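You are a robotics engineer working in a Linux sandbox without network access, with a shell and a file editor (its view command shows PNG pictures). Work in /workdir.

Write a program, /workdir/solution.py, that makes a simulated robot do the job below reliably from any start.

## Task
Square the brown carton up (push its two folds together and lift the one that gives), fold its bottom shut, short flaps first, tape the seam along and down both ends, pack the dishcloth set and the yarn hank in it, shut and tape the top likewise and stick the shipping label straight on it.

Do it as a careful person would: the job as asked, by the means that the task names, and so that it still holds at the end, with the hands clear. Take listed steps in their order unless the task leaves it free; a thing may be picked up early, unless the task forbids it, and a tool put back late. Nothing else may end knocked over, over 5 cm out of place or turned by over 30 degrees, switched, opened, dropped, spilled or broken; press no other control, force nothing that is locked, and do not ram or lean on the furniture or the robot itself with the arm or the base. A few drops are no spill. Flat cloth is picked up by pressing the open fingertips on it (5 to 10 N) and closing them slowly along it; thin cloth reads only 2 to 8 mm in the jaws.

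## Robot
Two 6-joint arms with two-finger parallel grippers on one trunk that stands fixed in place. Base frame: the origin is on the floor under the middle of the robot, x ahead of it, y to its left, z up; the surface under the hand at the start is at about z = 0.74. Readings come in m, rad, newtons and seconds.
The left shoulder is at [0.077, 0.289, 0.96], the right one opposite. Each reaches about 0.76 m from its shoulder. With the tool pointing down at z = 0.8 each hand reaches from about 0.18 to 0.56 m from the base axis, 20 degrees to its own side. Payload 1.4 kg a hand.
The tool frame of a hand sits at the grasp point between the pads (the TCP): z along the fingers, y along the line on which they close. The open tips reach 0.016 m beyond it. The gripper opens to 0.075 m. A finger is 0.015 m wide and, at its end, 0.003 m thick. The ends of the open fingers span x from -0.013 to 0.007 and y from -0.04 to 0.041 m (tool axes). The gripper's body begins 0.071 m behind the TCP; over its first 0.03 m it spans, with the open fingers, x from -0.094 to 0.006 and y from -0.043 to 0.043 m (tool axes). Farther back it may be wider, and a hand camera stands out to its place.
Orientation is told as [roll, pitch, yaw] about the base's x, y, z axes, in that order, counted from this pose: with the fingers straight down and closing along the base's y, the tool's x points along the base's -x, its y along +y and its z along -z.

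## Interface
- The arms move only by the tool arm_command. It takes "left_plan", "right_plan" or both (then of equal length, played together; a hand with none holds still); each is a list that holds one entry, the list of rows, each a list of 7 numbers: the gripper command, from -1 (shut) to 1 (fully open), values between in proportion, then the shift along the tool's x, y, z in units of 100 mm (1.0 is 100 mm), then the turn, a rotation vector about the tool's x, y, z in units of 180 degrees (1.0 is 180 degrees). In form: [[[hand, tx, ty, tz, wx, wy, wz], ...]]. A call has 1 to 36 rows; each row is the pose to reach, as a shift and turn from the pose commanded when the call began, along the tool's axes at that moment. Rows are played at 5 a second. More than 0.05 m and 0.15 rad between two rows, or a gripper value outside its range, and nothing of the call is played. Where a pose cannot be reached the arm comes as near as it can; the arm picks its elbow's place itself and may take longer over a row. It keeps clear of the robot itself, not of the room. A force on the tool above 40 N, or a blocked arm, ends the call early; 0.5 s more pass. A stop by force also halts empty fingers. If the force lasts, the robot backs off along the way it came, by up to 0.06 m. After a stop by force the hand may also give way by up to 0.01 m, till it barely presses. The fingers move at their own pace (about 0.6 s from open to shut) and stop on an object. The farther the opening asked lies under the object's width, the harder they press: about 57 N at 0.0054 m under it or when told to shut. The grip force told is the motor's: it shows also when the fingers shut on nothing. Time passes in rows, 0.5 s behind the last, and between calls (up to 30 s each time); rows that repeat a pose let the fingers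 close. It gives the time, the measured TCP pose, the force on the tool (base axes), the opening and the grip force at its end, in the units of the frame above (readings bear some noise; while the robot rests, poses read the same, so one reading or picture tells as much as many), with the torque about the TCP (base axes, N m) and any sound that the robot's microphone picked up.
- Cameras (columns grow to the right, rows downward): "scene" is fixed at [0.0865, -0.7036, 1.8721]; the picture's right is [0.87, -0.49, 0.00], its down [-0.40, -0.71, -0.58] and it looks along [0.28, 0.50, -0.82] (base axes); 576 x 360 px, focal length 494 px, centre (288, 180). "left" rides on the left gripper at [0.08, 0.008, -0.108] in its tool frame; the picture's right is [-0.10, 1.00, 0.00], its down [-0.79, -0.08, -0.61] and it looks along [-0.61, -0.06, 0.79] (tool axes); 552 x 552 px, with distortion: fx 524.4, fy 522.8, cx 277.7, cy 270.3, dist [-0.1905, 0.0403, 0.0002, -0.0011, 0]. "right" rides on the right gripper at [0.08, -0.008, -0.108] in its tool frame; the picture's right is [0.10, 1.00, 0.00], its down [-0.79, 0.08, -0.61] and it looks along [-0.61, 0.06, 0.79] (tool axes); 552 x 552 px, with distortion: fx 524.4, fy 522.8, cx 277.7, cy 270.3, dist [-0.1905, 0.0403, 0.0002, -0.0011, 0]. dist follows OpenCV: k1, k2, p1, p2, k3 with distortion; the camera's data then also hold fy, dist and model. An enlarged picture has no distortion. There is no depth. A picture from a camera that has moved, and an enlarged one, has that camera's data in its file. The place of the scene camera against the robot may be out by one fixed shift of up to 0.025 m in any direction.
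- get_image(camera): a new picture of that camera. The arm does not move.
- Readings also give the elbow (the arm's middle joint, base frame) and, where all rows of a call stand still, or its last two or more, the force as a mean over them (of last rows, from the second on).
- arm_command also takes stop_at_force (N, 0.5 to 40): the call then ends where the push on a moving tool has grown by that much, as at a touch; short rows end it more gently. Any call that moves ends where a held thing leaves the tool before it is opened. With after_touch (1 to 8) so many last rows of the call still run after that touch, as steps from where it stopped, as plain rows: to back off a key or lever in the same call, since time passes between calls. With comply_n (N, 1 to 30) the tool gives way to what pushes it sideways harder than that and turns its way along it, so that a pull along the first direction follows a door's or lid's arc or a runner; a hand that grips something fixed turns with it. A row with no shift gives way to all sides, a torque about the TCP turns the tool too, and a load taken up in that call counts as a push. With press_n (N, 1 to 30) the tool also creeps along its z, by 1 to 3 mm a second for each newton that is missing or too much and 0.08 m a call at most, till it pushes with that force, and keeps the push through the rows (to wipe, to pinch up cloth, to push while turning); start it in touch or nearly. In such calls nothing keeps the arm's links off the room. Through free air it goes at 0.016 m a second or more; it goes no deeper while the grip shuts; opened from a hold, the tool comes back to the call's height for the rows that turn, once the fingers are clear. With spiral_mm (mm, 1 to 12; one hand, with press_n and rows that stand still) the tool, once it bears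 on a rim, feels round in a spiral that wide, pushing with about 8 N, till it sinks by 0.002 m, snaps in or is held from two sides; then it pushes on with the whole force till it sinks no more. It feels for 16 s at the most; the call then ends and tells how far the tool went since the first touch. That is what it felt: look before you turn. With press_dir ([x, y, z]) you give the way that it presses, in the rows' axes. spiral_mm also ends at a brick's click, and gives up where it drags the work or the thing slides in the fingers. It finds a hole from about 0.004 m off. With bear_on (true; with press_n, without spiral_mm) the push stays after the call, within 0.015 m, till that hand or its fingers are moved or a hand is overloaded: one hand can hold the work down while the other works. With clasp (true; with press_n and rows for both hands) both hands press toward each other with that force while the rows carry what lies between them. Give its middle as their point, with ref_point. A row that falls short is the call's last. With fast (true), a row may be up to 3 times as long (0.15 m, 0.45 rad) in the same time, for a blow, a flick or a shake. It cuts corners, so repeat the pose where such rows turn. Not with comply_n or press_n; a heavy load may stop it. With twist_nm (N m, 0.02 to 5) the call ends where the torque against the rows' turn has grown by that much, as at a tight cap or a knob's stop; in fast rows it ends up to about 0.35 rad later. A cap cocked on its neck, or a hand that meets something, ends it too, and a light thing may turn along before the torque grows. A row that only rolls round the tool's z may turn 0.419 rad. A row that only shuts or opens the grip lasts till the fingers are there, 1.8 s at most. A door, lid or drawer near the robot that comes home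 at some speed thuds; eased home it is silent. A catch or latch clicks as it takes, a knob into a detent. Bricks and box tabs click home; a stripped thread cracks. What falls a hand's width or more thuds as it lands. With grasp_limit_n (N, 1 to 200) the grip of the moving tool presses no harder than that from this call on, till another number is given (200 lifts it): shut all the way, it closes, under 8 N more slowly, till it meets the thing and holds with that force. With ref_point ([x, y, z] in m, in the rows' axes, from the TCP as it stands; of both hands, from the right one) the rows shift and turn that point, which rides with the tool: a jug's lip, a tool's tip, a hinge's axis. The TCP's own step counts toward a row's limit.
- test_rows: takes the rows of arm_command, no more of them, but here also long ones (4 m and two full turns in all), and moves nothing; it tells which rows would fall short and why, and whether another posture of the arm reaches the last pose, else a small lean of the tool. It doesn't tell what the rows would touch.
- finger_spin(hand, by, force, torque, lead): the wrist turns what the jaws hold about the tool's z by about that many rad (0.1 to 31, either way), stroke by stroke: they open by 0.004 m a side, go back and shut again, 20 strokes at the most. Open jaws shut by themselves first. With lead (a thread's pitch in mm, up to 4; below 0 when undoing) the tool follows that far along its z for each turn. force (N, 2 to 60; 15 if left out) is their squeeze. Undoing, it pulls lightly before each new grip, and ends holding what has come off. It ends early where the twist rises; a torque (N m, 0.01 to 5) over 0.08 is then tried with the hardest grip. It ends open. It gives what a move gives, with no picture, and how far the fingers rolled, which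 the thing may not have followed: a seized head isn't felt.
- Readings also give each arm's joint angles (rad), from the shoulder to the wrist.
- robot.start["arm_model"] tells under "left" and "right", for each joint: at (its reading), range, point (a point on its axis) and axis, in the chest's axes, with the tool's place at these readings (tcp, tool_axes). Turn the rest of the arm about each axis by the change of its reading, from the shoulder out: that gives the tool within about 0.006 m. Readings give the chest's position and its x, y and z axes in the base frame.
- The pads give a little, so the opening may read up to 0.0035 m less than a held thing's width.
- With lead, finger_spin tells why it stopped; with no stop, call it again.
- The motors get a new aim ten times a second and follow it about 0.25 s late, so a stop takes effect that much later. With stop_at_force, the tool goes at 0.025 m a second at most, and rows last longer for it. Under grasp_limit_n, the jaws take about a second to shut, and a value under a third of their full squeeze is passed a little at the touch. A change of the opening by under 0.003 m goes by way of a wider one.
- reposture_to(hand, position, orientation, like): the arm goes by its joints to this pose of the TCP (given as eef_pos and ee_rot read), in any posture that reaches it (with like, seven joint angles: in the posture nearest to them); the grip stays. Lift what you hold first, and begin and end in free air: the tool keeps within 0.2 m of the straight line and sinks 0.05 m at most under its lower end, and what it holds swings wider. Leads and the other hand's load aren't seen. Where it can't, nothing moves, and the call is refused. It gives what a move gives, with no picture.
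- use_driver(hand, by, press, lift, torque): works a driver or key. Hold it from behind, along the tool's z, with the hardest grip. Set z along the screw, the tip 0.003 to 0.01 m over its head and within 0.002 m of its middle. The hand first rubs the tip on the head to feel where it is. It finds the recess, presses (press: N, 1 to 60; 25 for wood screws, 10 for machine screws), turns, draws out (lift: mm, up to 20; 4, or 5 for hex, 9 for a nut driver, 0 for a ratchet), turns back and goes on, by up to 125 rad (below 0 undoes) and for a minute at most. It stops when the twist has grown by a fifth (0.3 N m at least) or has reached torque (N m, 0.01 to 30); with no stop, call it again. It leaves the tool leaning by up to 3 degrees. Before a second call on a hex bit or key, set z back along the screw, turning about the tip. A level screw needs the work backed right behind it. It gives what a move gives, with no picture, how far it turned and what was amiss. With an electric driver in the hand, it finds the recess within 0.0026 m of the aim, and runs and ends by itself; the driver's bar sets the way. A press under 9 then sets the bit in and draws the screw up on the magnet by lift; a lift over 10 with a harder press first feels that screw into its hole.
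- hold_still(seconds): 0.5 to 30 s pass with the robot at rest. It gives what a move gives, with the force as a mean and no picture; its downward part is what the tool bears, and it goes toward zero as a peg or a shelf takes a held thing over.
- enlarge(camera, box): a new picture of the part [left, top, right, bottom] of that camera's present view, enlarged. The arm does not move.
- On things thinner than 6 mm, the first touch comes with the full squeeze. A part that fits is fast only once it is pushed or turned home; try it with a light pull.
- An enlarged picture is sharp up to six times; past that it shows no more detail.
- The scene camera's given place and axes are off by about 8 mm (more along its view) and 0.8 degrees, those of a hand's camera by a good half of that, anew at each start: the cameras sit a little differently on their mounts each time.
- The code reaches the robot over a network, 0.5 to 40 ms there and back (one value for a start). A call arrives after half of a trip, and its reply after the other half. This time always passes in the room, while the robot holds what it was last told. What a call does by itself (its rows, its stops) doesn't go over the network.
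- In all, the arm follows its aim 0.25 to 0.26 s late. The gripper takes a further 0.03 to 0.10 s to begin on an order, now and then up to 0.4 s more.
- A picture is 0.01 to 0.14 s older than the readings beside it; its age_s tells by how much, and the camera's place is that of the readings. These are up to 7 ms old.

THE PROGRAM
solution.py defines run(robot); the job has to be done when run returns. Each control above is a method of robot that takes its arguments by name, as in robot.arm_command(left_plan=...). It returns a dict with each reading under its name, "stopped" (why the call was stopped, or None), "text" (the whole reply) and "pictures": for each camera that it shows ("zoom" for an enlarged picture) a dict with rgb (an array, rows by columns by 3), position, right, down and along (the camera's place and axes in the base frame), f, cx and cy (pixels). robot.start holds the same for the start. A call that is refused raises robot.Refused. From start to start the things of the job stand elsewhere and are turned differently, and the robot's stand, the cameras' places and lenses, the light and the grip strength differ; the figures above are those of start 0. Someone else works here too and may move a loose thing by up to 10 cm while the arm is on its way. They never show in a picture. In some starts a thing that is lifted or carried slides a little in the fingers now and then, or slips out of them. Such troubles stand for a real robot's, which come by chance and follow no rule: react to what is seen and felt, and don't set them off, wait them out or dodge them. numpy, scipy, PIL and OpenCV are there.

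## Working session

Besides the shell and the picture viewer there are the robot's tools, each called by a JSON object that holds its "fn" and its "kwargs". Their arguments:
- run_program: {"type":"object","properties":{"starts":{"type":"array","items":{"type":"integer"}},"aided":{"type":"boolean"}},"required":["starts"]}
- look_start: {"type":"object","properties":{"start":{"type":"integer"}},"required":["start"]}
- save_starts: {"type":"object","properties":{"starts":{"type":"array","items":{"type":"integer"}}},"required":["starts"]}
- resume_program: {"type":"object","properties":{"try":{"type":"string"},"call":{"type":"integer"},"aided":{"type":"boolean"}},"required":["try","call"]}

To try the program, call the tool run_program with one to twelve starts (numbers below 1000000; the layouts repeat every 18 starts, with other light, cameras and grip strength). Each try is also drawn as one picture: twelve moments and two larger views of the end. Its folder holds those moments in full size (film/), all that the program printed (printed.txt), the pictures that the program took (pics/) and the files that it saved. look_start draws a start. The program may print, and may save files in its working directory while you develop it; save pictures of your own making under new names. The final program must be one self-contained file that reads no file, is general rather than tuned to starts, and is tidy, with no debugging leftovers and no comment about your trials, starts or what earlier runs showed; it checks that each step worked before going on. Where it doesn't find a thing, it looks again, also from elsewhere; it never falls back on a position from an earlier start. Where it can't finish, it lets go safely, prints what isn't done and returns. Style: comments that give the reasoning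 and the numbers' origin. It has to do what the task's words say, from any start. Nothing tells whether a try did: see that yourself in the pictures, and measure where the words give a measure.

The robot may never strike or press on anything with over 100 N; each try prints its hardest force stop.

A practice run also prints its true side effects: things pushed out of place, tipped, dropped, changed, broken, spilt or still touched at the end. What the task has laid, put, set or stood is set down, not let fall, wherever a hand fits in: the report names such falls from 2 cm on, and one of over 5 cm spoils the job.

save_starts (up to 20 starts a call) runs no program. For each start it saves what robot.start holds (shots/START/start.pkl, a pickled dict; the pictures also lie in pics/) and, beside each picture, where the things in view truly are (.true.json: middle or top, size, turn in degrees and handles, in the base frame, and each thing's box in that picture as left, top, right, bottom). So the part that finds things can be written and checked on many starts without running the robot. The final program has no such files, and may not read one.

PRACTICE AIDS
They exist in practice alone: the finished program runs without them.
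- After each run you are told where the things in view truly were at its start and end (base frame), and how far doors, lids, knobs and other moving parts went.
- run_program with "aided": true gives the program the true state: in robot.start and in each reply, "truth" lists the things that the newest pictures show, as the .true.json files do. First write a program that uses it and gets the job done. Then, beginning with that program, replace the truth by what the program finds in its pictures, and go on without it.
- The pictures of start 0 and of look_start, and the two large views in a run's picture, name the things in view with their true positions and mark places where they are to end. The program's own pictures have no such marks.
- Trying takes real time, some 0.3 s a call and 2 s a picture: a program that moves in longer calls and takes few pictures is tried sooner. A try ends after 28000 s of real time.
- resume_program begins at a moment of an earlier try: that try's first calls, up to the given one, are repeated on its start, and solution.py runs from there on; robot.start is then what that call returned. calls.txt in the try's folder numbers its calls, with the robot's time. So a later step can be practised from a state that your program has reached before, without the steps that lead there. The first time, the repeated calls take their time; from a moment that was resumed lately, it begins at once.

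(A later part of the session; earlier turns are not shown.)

```bash
cd /workdir && ls && wc -l src/*.py && cat src/1_*.py src/2_*.py
```

```text
build.py
dev.py
dry.py
exp
feat.py
last.sh
lib.py
mont.py
ortho.py
pics
pr.sh
runs
scan
shots
solution.py
src
start0
v
xb.py
  248 src/1_geometry.py
  236 src/2_arms.py
   94 src/3_things.py
  224 src/4_sight.py
  245 src/5_bench.py
  125 src/6_handling.py
  202 src/7_carton.py
   96 src/9_job.py
  192 src/x0.py
 1662 total
"""Make up a flat carton, tape its bottom, pack it, tape its top and label it.

Lengths are in metres and forces in newtons. Joint angles are in radians, all
other angles in degrees. A pose is a 4 x 4 matrix in the base frame.
"""
from dataclasses import dataclass
from functools import partial
from itertools import product

import cv2
import numpy as np
from scipy.optimize import minimize
from scipy.spatial import cKDTree
from scipy.spatial.transform import Rotation

LEFT, RIGHT = "left", "right"
SIDE = {LEFT: 1, RIGHT: -1}
TABLE = 0.74
WIDE = 0.075  # the jaws' full opening


class Setback(Exception):
    """A step did not have the effect that it should have had."""


# ------------------------------------------------------------------ geometry

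def at(x=0.0, y=0.0, z=0.0):
    pose = np.eye(4)
    pose[:3, 3] = x, y, z
    return pose


def about(axis, degrees):
    """A turn about a coordinate axis; an array of angles gives a stack."""
    angle = np.radians(degrees)
    pose = np.zeros(angle.shape + (4, 4)) + np.eye(4)
    i, j = (axis + 1) % 3, (axis + 2) % 3
    pose[..., i, i] = pose[..., j, j] = np.cos(angle)
    pose[..., j, i] = np.sin(angle)
    pose[..., i, j] = -np.sin(angle)
    return pose


def rx(degrees):
    return about(0, degrees)


def ry(degrees):
    return about(1, degrees)


def rz(degrees):
    return about(2, degrees)


inverse = np.linalg.inv


def length(vectors):
    return np.linalg.norm(vectors, axis=-1)


def apply(pose, points):
    return np.asarray(points, float) @ pose[:3, :3].T + pose[:3, 3]


def on_table(x, y, yaw=0.0):
    return at(x, y, TABLE) @ rz(yaw)


def yaw_of(pose):
    return np.degrees(np.arctan2(pose[1, 0], pose[0, 0]))


def wrap(degrees, period=360):
    return (degrees + period / 2) % period - period / 2


def apart(a, b):
    return length(a[:3, 3] - b[:3, 3])


def turn_between(a, b):
    """The rotation vector (rad) from pose a to pose b, in a's axes."""
    return Rotation.from_matrix(a[:3, :3].T @ b[:3, :3]).as_rotvec()


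def blend(a, b, share):
    pose = a + share * (b - a)
    step = Rotation.from_rotvec(share * turn_between(a, b))
    pose[:3, :3] = a[:3, :3] @ step.as_matrix()
    return pose


def corners(xs, ys, zs):
    return np.array(list(product(xs, ys, zs)), float)


DOWN = np.diag([-1.0, 1.0, -1.0, 1.0])  # the tool at roll = pitch = yaw = 0
TIP = np.array([-0.003, 0.0, 0.016])  # the middle of the fingers' ends


def tool_at(x, y, z, heading=0.0, lean=0.0, roll=0.0, spin=0.0):
    """The TCP's pose. From straight down, the fingers lean to point toward
    the heading, roll to point to its left, and spin about their own axis."""
    return at(x, y, z) @ rz(heading) @ ry(-lean) @ rx(roll) @ rz(spin) @ DOWN


def tips_at(*place, **angles):
    """As tool_at, but it is the fingers' ends that come to the place."""
    return tool_at(*place, **angles) @ at(*-TIP)


def from_end(hand, x, out, z, slant, lean=0.0, camera=1):
    """Fingers that come in from the hand's own end of the carton, slanted
    inward and closing across it, with their ends `out` from its middle. The
    hand's camera is on the inner side (1) or the outer one (-1)."""
    side = SIDE[hand]
    return tips_at(x, side * out, z, lean=lean, roll=-side * slant,
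                   spin=90 * side * camera)


# ------------------------------------------------------------- the arm model

# Link lengths and joint ranges are those of robot.start["arm_model"].
LOWEST = np.array([-2.583, -1.536, 0.035, -1.536, 0.035, -2.059])
HIGHEST = np.array([3.019, 2.059, 3.054, 1.536, 3.107, 2.059])
UPPER_ARM, FOREARM, FOREARM_RISE, WRIST = 0.264, 0.245, 0.06, 0.074
SHOULDER_OUT = 0.02
WRIST_TO_TCP = np.array([0.044, 0.0, 0.1663])
# Measured: torque over deflection (N m / rad), and how far friction makes a
# moving joint trail its aim (rad).
STIFFNESS = np.array([80.0, 80.0, 80.0, 14.0, 12.0, 10.0])
TRAIL = np.array([0.006, 0.011, 0.010, 0.007, 0.009, 0.009])


def mount(hand):
    return np.array([0.06, 0.3 * SIDE[hand], 0.96])


def bearing(hand, point):
    """The direction from an arm's mount to a point."""
    x, y = point[:2] - mount(hand)[:2]
    return np.degrees(np.arctan2(y, x))


def links(hand, joints):
    """The poses of upper arm, forearm, wrist and tool."""
    side, q = SIDE[hand], np.degrees(np.moveaxis(joints, -1, 0))
    upper = at(*mount(hand)) @ rz(-side * q[0]) @ at(SHOULDER_OUT) @ ry(q[1])
    fore = upper @ at(z=UPPER_ARM) @ ry(q[2] - 90)
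    wrist = fore @ at(FOREARM, 0, FOREARM_RISE) @ ry(q[3])
    tool = (wrist @ at(WRIST) @ rz(side * (q[4] - 90)) @ rx(-side * q[5])
            @ ry(90) @ at(*WRIST_TO_TCP))
    return upper, fore, wrist, tool


def tool_of(hand, joints):
    return links(hand, joints)[3]


def joints_of(hand, poses):
    """The joint angles for poses, and how far (rad) they stay from the limits
    of range and reach; that is negative for a pose out of reach."""
    side, poses = SIDE[hand], np.asarray(poses)
    centre = poses[..., :3, 3] - poses[..., :3, :3] @ WRIST_TO_TCP
    x, y, z = np.moveaxis(centre - mount(hand), -1, 0)
    swing = np.arctan2(y, x)
    rest = rz(-np.degrees(swing)) @ poses @ ry(-90)
    pitch = np.arctan2(-rest[..., 2, 0], rest[..., 0, 0])
    yaw = np.arcsin(np.clip(rest[..., 1, 0], -1, 1))
    roll = np.arctan2(-rest[..., 1, 2], rest[..., 1, 1])
    out = np.hypot(x, y) - SHOULDER_OUT - WRIST * np.cos(pitch)
    up = z + WRIST * np.sin(pitch)
    a, b, span = UPPER_ARM, np.hypot(FOREARM, FOREARM_RISE), np.hypot(out, up)
    bend = np.arccos(np.clip((span**2 - a**2 - b**2) / (2 * a * b), -1, 1))
    shoulder = (np.arctan2(out, up)
                - np.arctan2(b * np.sin(bend), a + b * np.cos(bend)))
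    elbow = bend + np.arctan2(FOREARM_RISE, FOREARM)
    joints = np.stack([-side * swing, shoulder, elbow,
                       pitch - shoulder - elbow + np.pi / 2,
                       np.pi / 2 + side * yaw, -side * roll], -1)
    spare = np.minimum(joints - LOWEST, HIGHEST - joints).min(-1)
    return joints, np.minimum(spare, 10 * (a + b - span))


def torques(hand, joints, point, force):
    """The joint torques with which a point of the tool exerts a force."""
    nudge = 1e-5
    tools = tool_of(hand, joints + nudge * np.eye(7, 6))
    places = (tools @ np.append(point, 1))[:, :3]
    return (places[:6] - places[6]) @ force / nudge


# The arm's bulk as balls (x, y, z, radius) on its links, from the gripper's
# given spans and from pictures of the arm. A finger is a wedge.
UPPER_ARM_BALLS = [(0, 0, z, 0.045) for z in (0.1, 0.155, 0.21, 0.264)]
FOREARM_BALLS = [(x, 0, 0.06, 0.04) for x in (0.03, 0.085, 0.14, 0.195, 0.245)]
WRIST_BALLS = [(0.03, 0, 0.04, 0.035), (0.074, 0, 0.06, 0.04)]
PALM_BALLS = (
    [(x, y, -0.088, 0.017) for x in (-0.012, -0.076) for y in (-0.03, 0, 0.03)]
    + [(-0.044, 0, z, 0.033) for z in (-0.115, -0.145, -0.175)]
    + [(0.015, 0, -0.11, 0.008), (0.045, 0, -0.11, 0.008),
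       (0.08, 0, -0.11, 0.02)])
FINGER_BALLS = np.array(
    [(-0.003, 0.002, 0.012, 0.004), (-0.006, 0.002, -0.005, 0.006)]
    + [(x, 0.005, -0.028, 0.008) for x in (-0.003, -0.022)]
    + [(x, 0.01, -0.05, 0.011) for x in (-0.005, -0.028, -0.05)]
    + [(x, 0.016, -0.07, 0.014) for x in (-0.008, -0.033, -0.058, -0.082)])


def hand_balls(opening):
    finger = FINGER_BALLS + (0, opening / 2, 0, 0)
    return np.vstack([finger, finger * (1, -1, 1, 1), PALM_BALLS])


def place_balls(poses, balls):
    """Balls given in a frame, at each of that frame's poses."""
    balls = np.asarray(balls, float)
    points = np.column_stack([balls[:, :3], np.ones(len(balls))])
    placed = points @ np.swapaxes(poses, -1, -2)
    placed[..., 3] = balls[:, 3]
    return placed


@dataclass
class Block:
    """A box in a frame of its own, between two opposite corners."""
    frame: np.ndarray
    low: tuple
    high: tuple

    def distance(self, points):
        """How far points are outside of it (negative inside)."""
        local = apply(inverse(self.frame), points)
        beyond = np.maximum(self.low - local, local - self.high)
        return length(np.maximum(beyond, 0)) + np.minimum(beyond.max(-1), 0)

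    def gap(self, balls):
        return (self.distance(balls[..., :3]) - balls[..., 3]).min(-1)


def gap_between(balls, others):
    spans = length(balls[..., :, None, :3] - others[..., None, :, :3])
    return (spans - balls[..., :, None, 3] - others[..., None, :, 3]).min((-2, -1))


# -------------------------------------------------------------------- motion

ROWS_PER_SECOND, ROWS_PER_CALL = 5, 36
ROW_SHIFT, ROW_TURN = 0.047, 0.14  # just inside what one row may do
AIR = 0.03  # kept round a travelling arm: it covers sag and cut corners


@dataclass
class Load:
    """What a hand holds, in the tool's axes."""
    balls: tuple = ()
    weight: float = 0.0
    middle: tuple = (0.0, 0.0, 0.0)
    contact: tuple = (0.0, 0.0, 0.0)  # where the hand's push acts


class Arms:
    """Moves the arms. They are soft, so a push is had by commanding each
    joint as far beyond its aim as the torque for that push deflects it."""

    def __init__(self, robot):
        self.robot, self.reply = robot, robot.start
        self.aim = {hand: self.pose(hand) for hand in SIDE}
        self.sent = dict(self.aim)
        self.unsure = set(SIDE)  # hands whose commanded pose is only guessed
        self.push = {hand: np.zeros(3) for hand in SIDE}
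        self.sense = {hand: np.zeros(6) for hand in SIDE}
        self.jaws = {hand: WIDE for hand in SIDE}
        self.load = {hand: Load() for hand in SIDE}
        self.heard = ""
        # The obstacles by name. The robot's own are the beam under the arms
        # (as far out as test_rows keeps the hands), its mast and the mounts.
        self.room = {
            "table": [Block(at(), (-1, -2, 0), (2, 2, TABLE))],
            "robot": [Block(at(), (-0.3, -0.5, 0), (0.145, 0.5, 0.9)),
                      Block(at(), (-0.3, -0.1, 0), (0.03, 0.1, 2))]
            + [Block(at(*mount(hand)), (-0.05, -0.05, -0.1), (0.05, 0.05, 0.0))
               for hand in SIDE]}

    # ---- readings

    def pose(self, hand):
        roll, pitch, yaw = np.degrees(self.reply[hand + "_ee_rot"])
        return (at(*self.reply[hand + "_eef_pos"])
                @ rz(yaw) @ ry(pitch) @ rx(roll) @ DOWN)

    def tips(self, hand, frame=at()):
        """Where the fingers' ends are, in a frame."""
        return apply(inverse(frame) @ self.pose(hand), TIP)

    def opening(self, hand):
        return self.reply[hand + "_gripper_width"]

    def joints(self, hand):
        return joints_of(hand, self.aim[hand])[0]

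    # ---- straight moves

    def move(self, paths=None, push=None, jaws=None, speed=0.12, dwell=0.0):
        """Take hands along poses (as many for one as for the other) while
        their pushes change to the given ones. A hand that moves and is given
        no push ends with none."""
        paths, push, jaws = dict(paths or {}), dict(push or {}), jaws or {}
        self.jaws.update(jaws)
        for hand in {*push, *jaws} - set(paths):
            paths[hand] = self.aim[hand]
            push.setdefault(hand, self.push[hand])
        count = max(np.size(path) // 16 for path in paths.values())
        stops = {hand: zip(np.broadcast_to(path, (count, 4, 4)).copy(),
                           np.zeros((count, 3)) + push.get(hand, 0.0))
                 for hand, path in paths.items()}
        rows = [{hand: (self.aim[hand], self.push[hand]) for hand in paths}]
        for _ in range(count):
            goal = {hand: next(stops[hand]) for hand in paths}
            rows += self._subdivide(rows[-1], goal, speed)
        rows += rows[-1:] * round(dwell * ROWS_PER_SECOND)
        commands = [{hand: self.sent[hand] for hand in paths}]
        for row in rows[1:]:
            last = commands[-1]
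            goal = {hand: self._command(hand, *row[hand]) for hand in paths}
            steps = 1 + int(max(
                max(apart(last[h], goal[h]) / ROW_SHIFT,
                    length(turn_between(last[h], goal[h])) / ROW_TURN)
                for h in paths))
            commands += [{h: blend(last[h], goal[h], (i + 1) / steps)
                          for h in paths} for i in range(steps)]
        for first in range(1, len(commands), ROWS_PER_CALL):
            self._play(commands[first:first + ROWS_PER_CALL])

    @staticmethod
    def _subdivide(start, goal, speed):
        """Rows that keep to the speed, to 0.12 rad and to 3 N a row."""
        ends = {hand: start[hand] + goal[hand] for hand in goal}
        steps = 1 + int(max(
            max(apart(a, b) * ROWS_PER_SECOND / speed,
                length(turn_between(a, b)) / 0.12, length(g - f) / 3)
            for a, f, b, g in ends.values()))
        return [{hand: (blend(a, b, share), f + share * (g - f))
                 for hand, (a, f, b, g) in ends.items()}
                for share in np.arange(1, steps + 1) / steps]

    def _command(self, hand, pose, push):
        """The pose to command so that the hand gets to `pose` and pushes."""
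        joints, load = joints_of(hand, pose)[0], self.load[hand]
        moved = (joints - self.joints(hand)) / TRAIL
        self.sense[hand] = np.clip(self.sense[hand] + 1.5 * moved, -1, 1)
        self.aim[hand], self.push[hand] = pose, push
        torque = (torques(hand, joints, load.contact, push)
                  + torques(hand, joints, load.middle, (0, 0, load.weight)))
        joints = joints + TRAIL * self.sense[hand] + torque / STIFFNESS
        return tool_of(hand, np.clip(joints, LOWEST + 0.003, HIGHEST - 0.003))

    def _play(self, commands):
        plans = {}
        for hand in commands[0]:
            start, grip = self.sent[hand], 2 * self.jaws[hand] / WIDE - 1
            plans[hand + "_plan"] = [[
                np.r_[grip, 10 * (inverse(start) @ row[hand])[:3, 3],
                      turn_between(start, row[hand]) / np.pi].tolist()
                for row in commands]]
        self.reply = self.robot.arm_command(**plans)
        self.sent.update(commands[-1])
        self.heard += str(self.reply.get("heard", ""))
        for hand in commands[0]:
            short = f"{hand} hand out of reach" in self.reply["text"]
            if short or self.reply["stopped"]:
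                self.unsure.add(hand)
            if self.reply["stopped"]:
                self.aim[hand] = self.sent[hand] = self.pose(hand)
                self.push[hand] = np.zeros(3)
        if self.reply["stopped"]:
            raise Setback(self.reply["stopped"])

    def _anchor(self, hand):
        """Rows count from the commanded pose, which no reading tells. Only
        reposture_to sets it outright, so it is sent where the hand is."""
        pose = self.pose(hand)
        try:
            self.reply = self.robot.reposture_to(
                hand=hand, position=list(self.reply[hand + "_eef_pos"]),
                orientation=list(self.reply[hand + "_ee_rot"]),
                like=list(self.reply[hand + "_joint angles"]))
        except self.robot.Refused:
            return
        self.aim[hand] = self.sent[hand] = pose
        self.unsure.discard(hand)

    # ---- keeping clear

    def bulk(self, hand, joints=None, opening=None):
        """The balls of an arm and its load, for one posture or many."""
        frames = links(hand, self.joints(hand) if joints is None else joints)
        held = [*hand_balls(self.jaws[hand] if opening is None else opening),
                *self.load[hand].balls]
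        parts = UPPER_ARM_BALLS, FOREARM_BALLS, WRIST_BALLS, held
        return np.concatenate(list(map(place_balls, frames, parts)), -2)

    def gaps(self, hand, joints, opening=None, touching=()):
        """The air between an arm and each obstacle, the other arm included,
        save for those that it is meant to touch."""
        balls = self.bulk(hand, joints, opening)
        gaps = [block.gap(balls) for name, blocks in self.room.items()
                if name not in touching for block in blocks]
        if "arm" not in touching:
            other = RIGHT if hand == LEFT else LEFT
            gaps.append(gap_between(balls, self.bulk(other)))
        return np.stack(gaps, -1)

    def ease(self, hand, poses, opening=None, touching=()):
        """How easily an arm takes all of these poses: 1 with 0.3 rad in every
        joint and 0.03 m of air to spare, below 0 if it cannot take them."""
        joints, spare = joints_of(hand, poses)
        ease = min(spare.min() / 0.3, 1)
        if ease < -1:
            return ease - 10
        return min(ease, self.gaps(hand, joints, opening, touching).min() / AIR)

    def choose(self, hand, options, poses_of, opening=None, touching=(),
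               cost=lambda *option: 0.0):
        """The option (a tuple) whose poses come easiest, less their cost."""
        def merit(option):
            poses = poses_of(*option)
            return self.ease(hand, poses, opening, touching) - cost(*option)
        return max(options, key=merit)

    def travel(self, hand, pose, opening=None):
        """Go to a pose through free air, by the joints and round obstacles."""
        if hand in self.unsure:
            self._anchor(hand)
        opening = self.jaws[hand] if opening is None else opening
        goal = np.clip(joints_of(hand, pose)[0], LOWEST, HIGHEST)
        route = self._route(hand, goal, max(opening, self.jaws[hand]))
        self.move({hand: tool_of(hand, route)}, jaws={hand: opening}, speed=0.22)

    def _route(self, hand, goal, opening):
        """The straight way if it is clear; else a detour, found by moving two
        waypoints about at random and keeping what improves it."""
        start = self.joints(hand)
        air = np.minimum(self.gaps(hand, np.array([start, goal]), opening), AIR)
        stride = np.array([0.08, 0.08, 0.08, 0.11, 0.11, 0.11])  # rad a row

        def rate(waypoints):
            stops = [start, *waypoints, goal]
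            route = np.vstack([
                np.linspace(a, b, 2 + int(length((b - a) / stride)))[1:]
                for a, b in zip(stops, stops[1:])])
            # Where it is tight at an end, the air asked for grows from there.
            grown = 0.004 * np.arange(len(route))[:, None]
            asked = np.minimum(air[0] + grown, air[1] + grown[::-1])
            lack = np.minimum(asked, AIR) - self.gaps(hand, route, opening)
            lack = max(lack.max() - 0.002, 0)
            way = length(np.diff(stops, axis=0) / stride).sum()
            return 5000 * lack + way, lack, route

        _, lack, route = rate([])
        if not lack:
            return route
        waypoints = np.linspace(start, goal, 4)[1:3]
        best, chance = rate(waypoints), np.random.default_rng(0)
        for count in range(600):
            if count > 150 and not best[1]:
                break
            change = chance.normal(size=(chance.integers(1, 3), 6))
            change *= chance.choice([0.1, 0.3, 0.6]) * (chance.random(6) < 0.6)
            trial = np.clip(waypoints + change, ROAM_LOW, ROAM_HIGH)
            rated = rate(trial)
            if rated[0] < best[0]:
                best, waypoints = rated, trial
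        return best[2]


# Detours stay in front of the robot, the only part of the room that is seen.
ROAM_LOW = np.array([-1.3, -0.6, 0.5, -1.45, 0.15, -2.0])
ROAM_HIGH = np.array([1.3, 1.4, 2.8, 1.45, 3.0, 2.0])
```

```bash
cd /workdir && cat src/3_*.py src/4_*.py
```

```text
# ---------------------------------------------------------------- the things

# The carton, as measured. Its frame lies on the table under the middle of its
# walls, with y along its length and pointing to the left.
LONG, BROAD, FLAP = 0.22, 0.15, 0.075
END = 0.1135  # from the middle to an end wall's outer face
HINGE = 0.0765  # from the middle to a long flap's hinge
DEEP = 0.101  # a long wall, from hinge to hinge
TUBE = DEEP / 2 + FLAP  # half of the carton with all of its flaps straight
TOP_UP, BOTTOM_UP = 0.103, 0.178  # the height of the face that is being shut
TAPE = 0.024  # half of the tape's width


def tube(angle):
    """The carton on its side, its end walls at an angle to the table: 0 is
    flat, 90 square. Like every shape here, a list of convex parts."""
    lower = corners((-TUBE, TUBE), (-END + 0.001, END - 0.001), (0.002,))
    rise = BROAD * apply(rx(-angle), (0, -1, 0)) + (0, 0, 0.004)
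    walls = [(0, 1, 2, 3), (4, 5, 6, 7), (0, 2, 4, 6), (1, 3, 5, 7)]
    return list(np.vstack([lower, lower + rise])[np.array(walls)])


def lying_shut():
    """The square carton on its side, with its far flaps shut."""
    parts = [np.minimum(wall, (DEEP / 2 + 0.003, 1, 1)) for wall in tube(90)]
    return parts + [corners((DEEP / 2,), (-END, END), (0, 2 * HINGE))]


def standing(height, short=0.0, near=0.0, far=0.0):
    """The standing carton with its upper flaps folded in by these angles."""
    parts = []
    for way, angle in ((-1, near), (1, far)):
        parts += [
            corners((way * (HINGE + 0.001),), (-END, END), (0, height)),
            corners((-HINGE, HINGE), (way * END,), (0, height)),
            apply(at(way * HINGE, 0, height) @ ry(-way * angle),
                  corners((0,), (-LONG / 2, LONG / 2), (0, FLAP))),
            apply(at(0, way * END, height - 0.004) @ rx(way * short),
                  corners((-BROAD / 2, BROAD / 2), (0,), (0, FLAP)))]
    return parts


def drum(x, y, radius, heights):
    angles = np.linspace(0, 2 * np.pi, 20, endpoint=False)
    return np.array([(x + radius * np.cos(a), y + radius * np.sin(a), z)
                     for a in angles for z in heights])


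@dataclass
class Thing:
    """Something that lies on the table, in a frame on the table."""
    hand: str  # the hand on whose side it is kept
    blocks: tuple  # boxes round it, each as two corners
    looks: tuple  # (colour, shape) pairs; the first one places it exactly
    symmetry: int = 360  # the turn after which it looks the same


FLAT, CLOTHS, YARN = "carton", "dishcloth set", "yarn hank"
GUN, LABEL = "tape gun", "label"
# The gun lies on its side plate; its x runs from the handle's middle to the nose.
ROLLER, ROLLER_RADIUS = (0.235, -0.0335, 0.029), 0.012
ROLL, ROLL_RADIUS = (0.13, 0.0255, 0.029), 0.054
# The label's half sizes and height. Its x runs from its free edge into the
# feeder, whose dark top shows on its other three sides.
LABEL_LONG, LABEL_BROAD, LABEL_HIGH = 0.057, 0.038, 0.075
FOLD = -LONG / 2 - BROAD - 0.004  # the flat carton's right fold

THINGS = {
    FLAT: Thing(
        LEFT, [((-TUBE, FOLD, 0), (TUBE, END, 0.013))],
        [("board", [np.vstack(tube(2))])]),
    CLOTHS: Thing(
        LEFT, [((-0.095, -0.0275, 0), (0.095, 0.0275, 0.05))],
        [("mint", [corners((-0.095, 0.095), (-0.0275, 0.0275), (0.05,))])], 180),
    YARN: Thing(
        LEFT, [((-0.094, -0.026, 0), (0.094, 0.026, 0.052))],
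        [("purple", [apply(at(z=0.026) @ ry(90), drum(0, 0, 0.022, ends))
                     for ends in ((-0.085, -0.022), (0.022, 0.085))])], 180),
    GUN: Thing(
        RIGHT, [((-0.06, -0.012, 0), (0.06, 0.012, 0.045)),
                ((0.06, -0.046, 0), (0.247, 0.08, 0.058))],
        [("red", [corners((-0.06, 0.06), (-0.011, 0.011), (0.015, 0.043))]),
         ("red", [drum(*ROLL[:2], 0.036, (0.055,))])]),
    LABEL: Thing(
        RIGHT, [((-0.036, -0.061, 0), (0.086, 0.061, LABEL_HIGH)),
                ((-LABEL_LONG, -LABEL_BROAD, 0.07), (0, LABEL_BROAD, LABEL_HIGH))],
        [("white", [corners((-LABEL_LONG, LABEL_LONG),
                            (-LABEL_BROAD, LABEL_BROAD), (LABEL_HIGH,))]),
         ("black", [corners(xs, ys, (LABEL_HIGH,)) for xs, ys in (
             ((-0.025, 0.08), (0.043, 0.056)), ((-0.025, 0.08), (-0.056, -0.043)),
             ((0.062, 0.08), (-0.05, 0.05)))])]),
}


# --------------------------------------------------------------------- sight

def above(values, level, blur=0.03):
    """0 well below a level, 1 well above it."""
    return np.clip(0.5 + (values - level) / (2 * blur), 0, 1)


def disc(radius):
    size = 2 * max(int(round(radius)), 1) + 1
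    return cv2.getStructuringElement(cv2.MORPH_ELLIPSE, (size, size))


def paint(size, outlines):
    """A mask of the convex hulls of these sets of pixel positions."""
    mask = np.zeros(size, np.uint8)
    for pixels in outlines:
        hull = cv2.convexHull(np.int32(16 * np.clip(pixels, -9999, 9999)))
        cv2.fillConvexPoly(mask, hull, 1, shift=4)
    return mask


class View:
    """One picture. Colours are logarithms of channel ratios, counted from
    the green table's: that takes out the exposure and the colour cast."""

    def __init__(self, picture, offset, tint):
        rgb = picture["rgb"]
        self.size = rgb.shape[:2]
        self.origin = picture["position"] + offset
        self.axes = np.array([picture[k] for k in ("right", "down", "along")])
        self.focal = picture["f"]
        self.centre = np.array([picture["cx"], picture["cy"]])
        if "dist" in picture:
            lens = np.diag([self.focal, picture["fy"], 1.0])
            lens[:2, 2] = self.centre
            rgb = cv2.undistort(rgb, lens, np.array(picture["dist"], float))
        rgb = cv2.GaussianBlur(rgb.astype(np.float32), (0, 0), 1)
        r, g, b = np.moveaxis(np.log(rgb + 4), -1, 0)
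        tones = np.stack([r - g, g - b, g], -1)
        green = (r - g < 0.05) & (abs(2 * g - r - b - 0.25) < 0.11) & (g > 4.2)
        enough = tint is None or green.mean() > 0.08
        self.tint = np.median(tones[green], 0) if enough else tint
        self.red, self.yellow, self.light = np.moveaxis(tones - self.tint, -1, 0)
        self.open = np.ones(self.size, np.float32)  # 0 where something hides it

    def pixels(self, points):
        local = (points - self.origin) @ self.axes.T
        depth = np.maximum(local[..., 2:], 0.02)
        return self.centre + self.focal * local[..., :2] / depth

    def ray(self, pixel):
        ray = np.append((pixel - self.centre) / self.focal, 1) @ self.axes
        return ray / length(ray)

    def scale(self, point):
        """Pixels to the metre at a point."""
        return self.focal / max((point - self.origin) @ self.axes[2], 0.02)

    def hide(self, balls):
        for ball in balls:
            place = np.clip(self.pixels(ball[:3]), -9999, 9999)
            radius = (ball[3] + 0.012) * self.scale(ball[:3])
            cv2.circle(self.open, tuple(map(int, place)), int(radius), 0, -1)

    def colour(self, name):
        """How much each pixel has of a colour. Each level lies half way
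        between that colour and its nearest neighbour in the scene."""
        red, yellow, light = self.red, self.yellow, self.light
        green = yellow - red  # shade and the light's warmth leave this alone
        grey = above(-green, 0.08) * above(-red, -0.24) * above(yellow, -0.42)
        if name == "table":
            return above(-abs(green), -0.1) * above(-red, -0.15) * above(light, -1.2)
        if name == "board":
            return (above(red + yellow, 0.32, 0.06) * above(red, 0.15)
                    * above(green, -0.3))
        if name == "tape":
            return above(red, 0.25) * above(yellow - 0.6 * red, 0.27)
        if name == "red":
            return above(-green, 0.5, 0.1) * above(red + yellow, 0.25)
        if name == "purple":
            return above(-yellow, 0.36, 0.06) * above(red, 0.16)
        if name == "black":
            return grey * above(-light, 0.05, 0.1)
        if name == "wheels":  # the lime and blue ones on the dishcloth box
            return np.maximum(above(green, 0.16) * above(-red, -0.1),
                              above(-red, 0.14)) * above(light, -0.7, 0.1)
        if name == "white":
            found = grey * above(light, 0.0, 0.1)
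        else:
            # The dishcloth box is a bluer green than the table.
            mint = (above(-yellow, 0.04, 0.02) * above(-red, -0.04, 0.02)
                    * above(green, -0.14) * above(light, -0.5, 0.1))
            found = np.maximum(mint, self.colour("wheels"))
        # Print is closed over: its strokes and gaps are under 12 mm wide.
        depth = (TABLE - self.origin[2]) / min(self.axes[2, 2], -0.5)
        return cv2.morphologyEx(found, cv2.MORPH_CLOSE,
                                disc(min(0.006 * self.focal / depth, 14)))

    def sample(self, image, points, unseen=0.0):
        """An image's values where a grid of points is seen."""
        image = np.float32(image * self.open + unseen * (1 - self.open))
        return cv2.remap(image, np.float32(self.pixels(points)), None,
                         cv2.INTER_LINEAR, borderValue=unseen)

    def outline(self, frame, shape):
        return paint(self.size, [self.pixels(apply(frame, p)) for p in shape])

    def judge(self, frame, shape, image):
        """The share of a shape that can be seen, and the share of that which
        has the colour."""
        pixels = [self.pixels(apply(frame, part)) for part in shape]
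        whole = paint((600, 600), [p / 4 + 230 for p in pixels]).sum() * 16.0
        seen = paint(self.size, pixels) * self.open
        return seen.sum() / max(whole, 1), (seen * image).sum() / max(seen.sum(), 1)

    def overlap(self, frame, shape, image):
        """Intersection over union of a shape and the patches of a colour that
        it touches."""
        inside = self.outline(frame, shape) > 0
        _, labels = cv2.connectedComponents(np.uint8(image > 0.5))
        patches = np.isin(labels, labels[inside]) & (labels > 0)
        counted = (self.open > 0) & (patches | (self.light > -0.9))
        both, either = inside & patches & counted, (inside | patches) & counted
        return both.sum() / max(either.sum(), 1)

    def fit(self, frame, shape_of, image, angles=(), stride=0.01):
        """Shift and turn a frame on the table, and change the shape's angles,
        till the shape covers the most of a colour and the least else. Nearly
        black pixels (fingers, deep shade) count neither way."""
        worth = (image - (1 - image) * above(self.light, -0.9, 0.2)) * self.open
        worth = np.float32(worth).ravel()

        def unpack(x):
            moved = frame @ at(*x[:2] * stride) @ rz(400 * stride * x[2])
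            return moved, np.add(angles, 10 * x[3:])

        def cost(x):
            moved, bent = unpack(x)
            return -worth @ self.outline(moved, shape_of(*bent)).ravel()

        x = np.zeros(3 + len(angles))
        for size in (1.5, -1.0, 0.4):
            simplex = x + size * np.eye(len(x) + 1, len(x))
            x = minimize(cost, x, method="Nelder-Mead", options={
                "initial_simplex": simplex, "xatol": 0.03, "fatol": 1e9}).x
        return unpack(x)

    def search(self, thing, middle, reach):
        """The best place for a thing within a reach of a point: its colours
        are mapped as from above, and its plan is tried at every turn."""
        cell = 0.004
        half = int(max(length(thing.low[:2]), length(thing.high[:2])) / cell) + 5
        steps = cell * np.arange(-half - int(reach / cell), half + int(reach / cell) + 1)
        maps = []
        for name, shape in thing.looks:
            height = TABLE + np.vstack(shape)[:, 2].mean()
            grid = np.stack(np.broadcast_arrays(
                middle[0] + steps, middle[1] + steps[:, None], height), -1)
            maps.append(self.sample(self.colour(name), grid, unseen=0.2))
        best = -np.inf, None
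        for yaw in range(0, thing.symmetry, 8):
            score = 0
            for plan, (_, shape) in zip(maps, thing.looks):
                inner = paint((2 * half + 1,) * 2, [
                    half + apply(rz(yaw), part)[:, :2] / cell for part in shape])
                rim = cv2.dilate(inner, disc(5)) - cv2.dilate(inner, disc(1))
                stencil = np.float32(inner / inner.sum() - 0.6 * rim / rim.sum())
                score = score + cv2.matchTemplate(plan, stencil, cv2.TM_CCORR)
            _, top, _, (i, j) = cv2.minMaxLoc(score)
            if top > best[0]:
                best = top, on_table(middle[0] + steps[i + half],
                                     middle[1] + steps[j + half], yaw)
        return best[1]

    def snap(self, frame, face):
        """Bring a level rectangle onto the edges of a face that is lighter
        than all round it: first its long edges, then its short ones."""
        (x, y, z), run = face.max(0), np.linspace(-1, 1, 24)

        def contrast(moved, edge, outward):
            edges = np.array([edge - outward, edge + outward])
            points = apply(moved, np.hstack([edges, edges * (-1, -1, 1)]))
            inner, outer = self.sample(self.light, points)
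            return np.clip(inner - outer, -0.1, 0.2)[outer > -1.2].sum()

        side = np.column_stack([x * run, y + 0 * run, z + 0 * run])
        end = np.column_stack([x + 0 * run, y * run, z + 0 * run])
        shifts = np.arange(-0.03, 0.03, 0.001)
        frame = max((frame @ at(y=shift) @ rz(turn)
                     for shift, turn in product(shifts, range(-10, 11))),
                    key=lambda moved: contrast(moved, side, (0, 0.002, 0)))
        return max((frame @ at(shift) for shift in sorted(shifts, key=abs)),
                   key=lambda moved: contrast(moved, end, (0.004, 0, 0)))

    def find(self, name, middle, reach):
        """A thing's frame, or None if it does not show near a point."""
        thing = THINGS[name]
        colour, shape = thing.looks[0]
        frame = self.search(thing, middle, reach)
        frame, _ = self.fit(frame, lambda: shape, self.colour(colour), stride=0.005)
        if name == CLOTHS:
            frame = self.snap(frame, shape[0])
            # Cool light on the table can pass for mint, but has no wheels.
            if self.judge(frame, shape, self.colour("wheels"))[1] < 0.02:
                return None
        if name == FLAT:
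            frame = self._by_slots(frame)
        verdicts = [self.judge(frame, shape, self.colour(colour))
                    for colour, shape in thing.looks]
        wrong = any(seen > 0.2 and match < 0.5 for seen, match in verdicts)
        return None if wrong or verdicts[0][0] < 0.3 else frame

    def _by_slots(self, frame):
        """The flat carton's outline fits both ways round. The dark slots
        between its flaps tell which: they are nearer to the left fold."""
        def darkest(frame):
            xs = np.r_[-0.115:-0.06:12j, 0.06:0.115:12j]
            ys = LONG / 2 - BROAD + np.linspace(-0.015, 0.015, 21)
            points = apply(frame, corners(xs, ys, (0.012,))).reshape(24, 21, 3)
            light = self.sample(self.light, points)
            return np.mean(light.min(1) - np.median(light, 1))
        return min(frame, frame @ at(y=-BROAD) @ rz(180), key=darkest)
```

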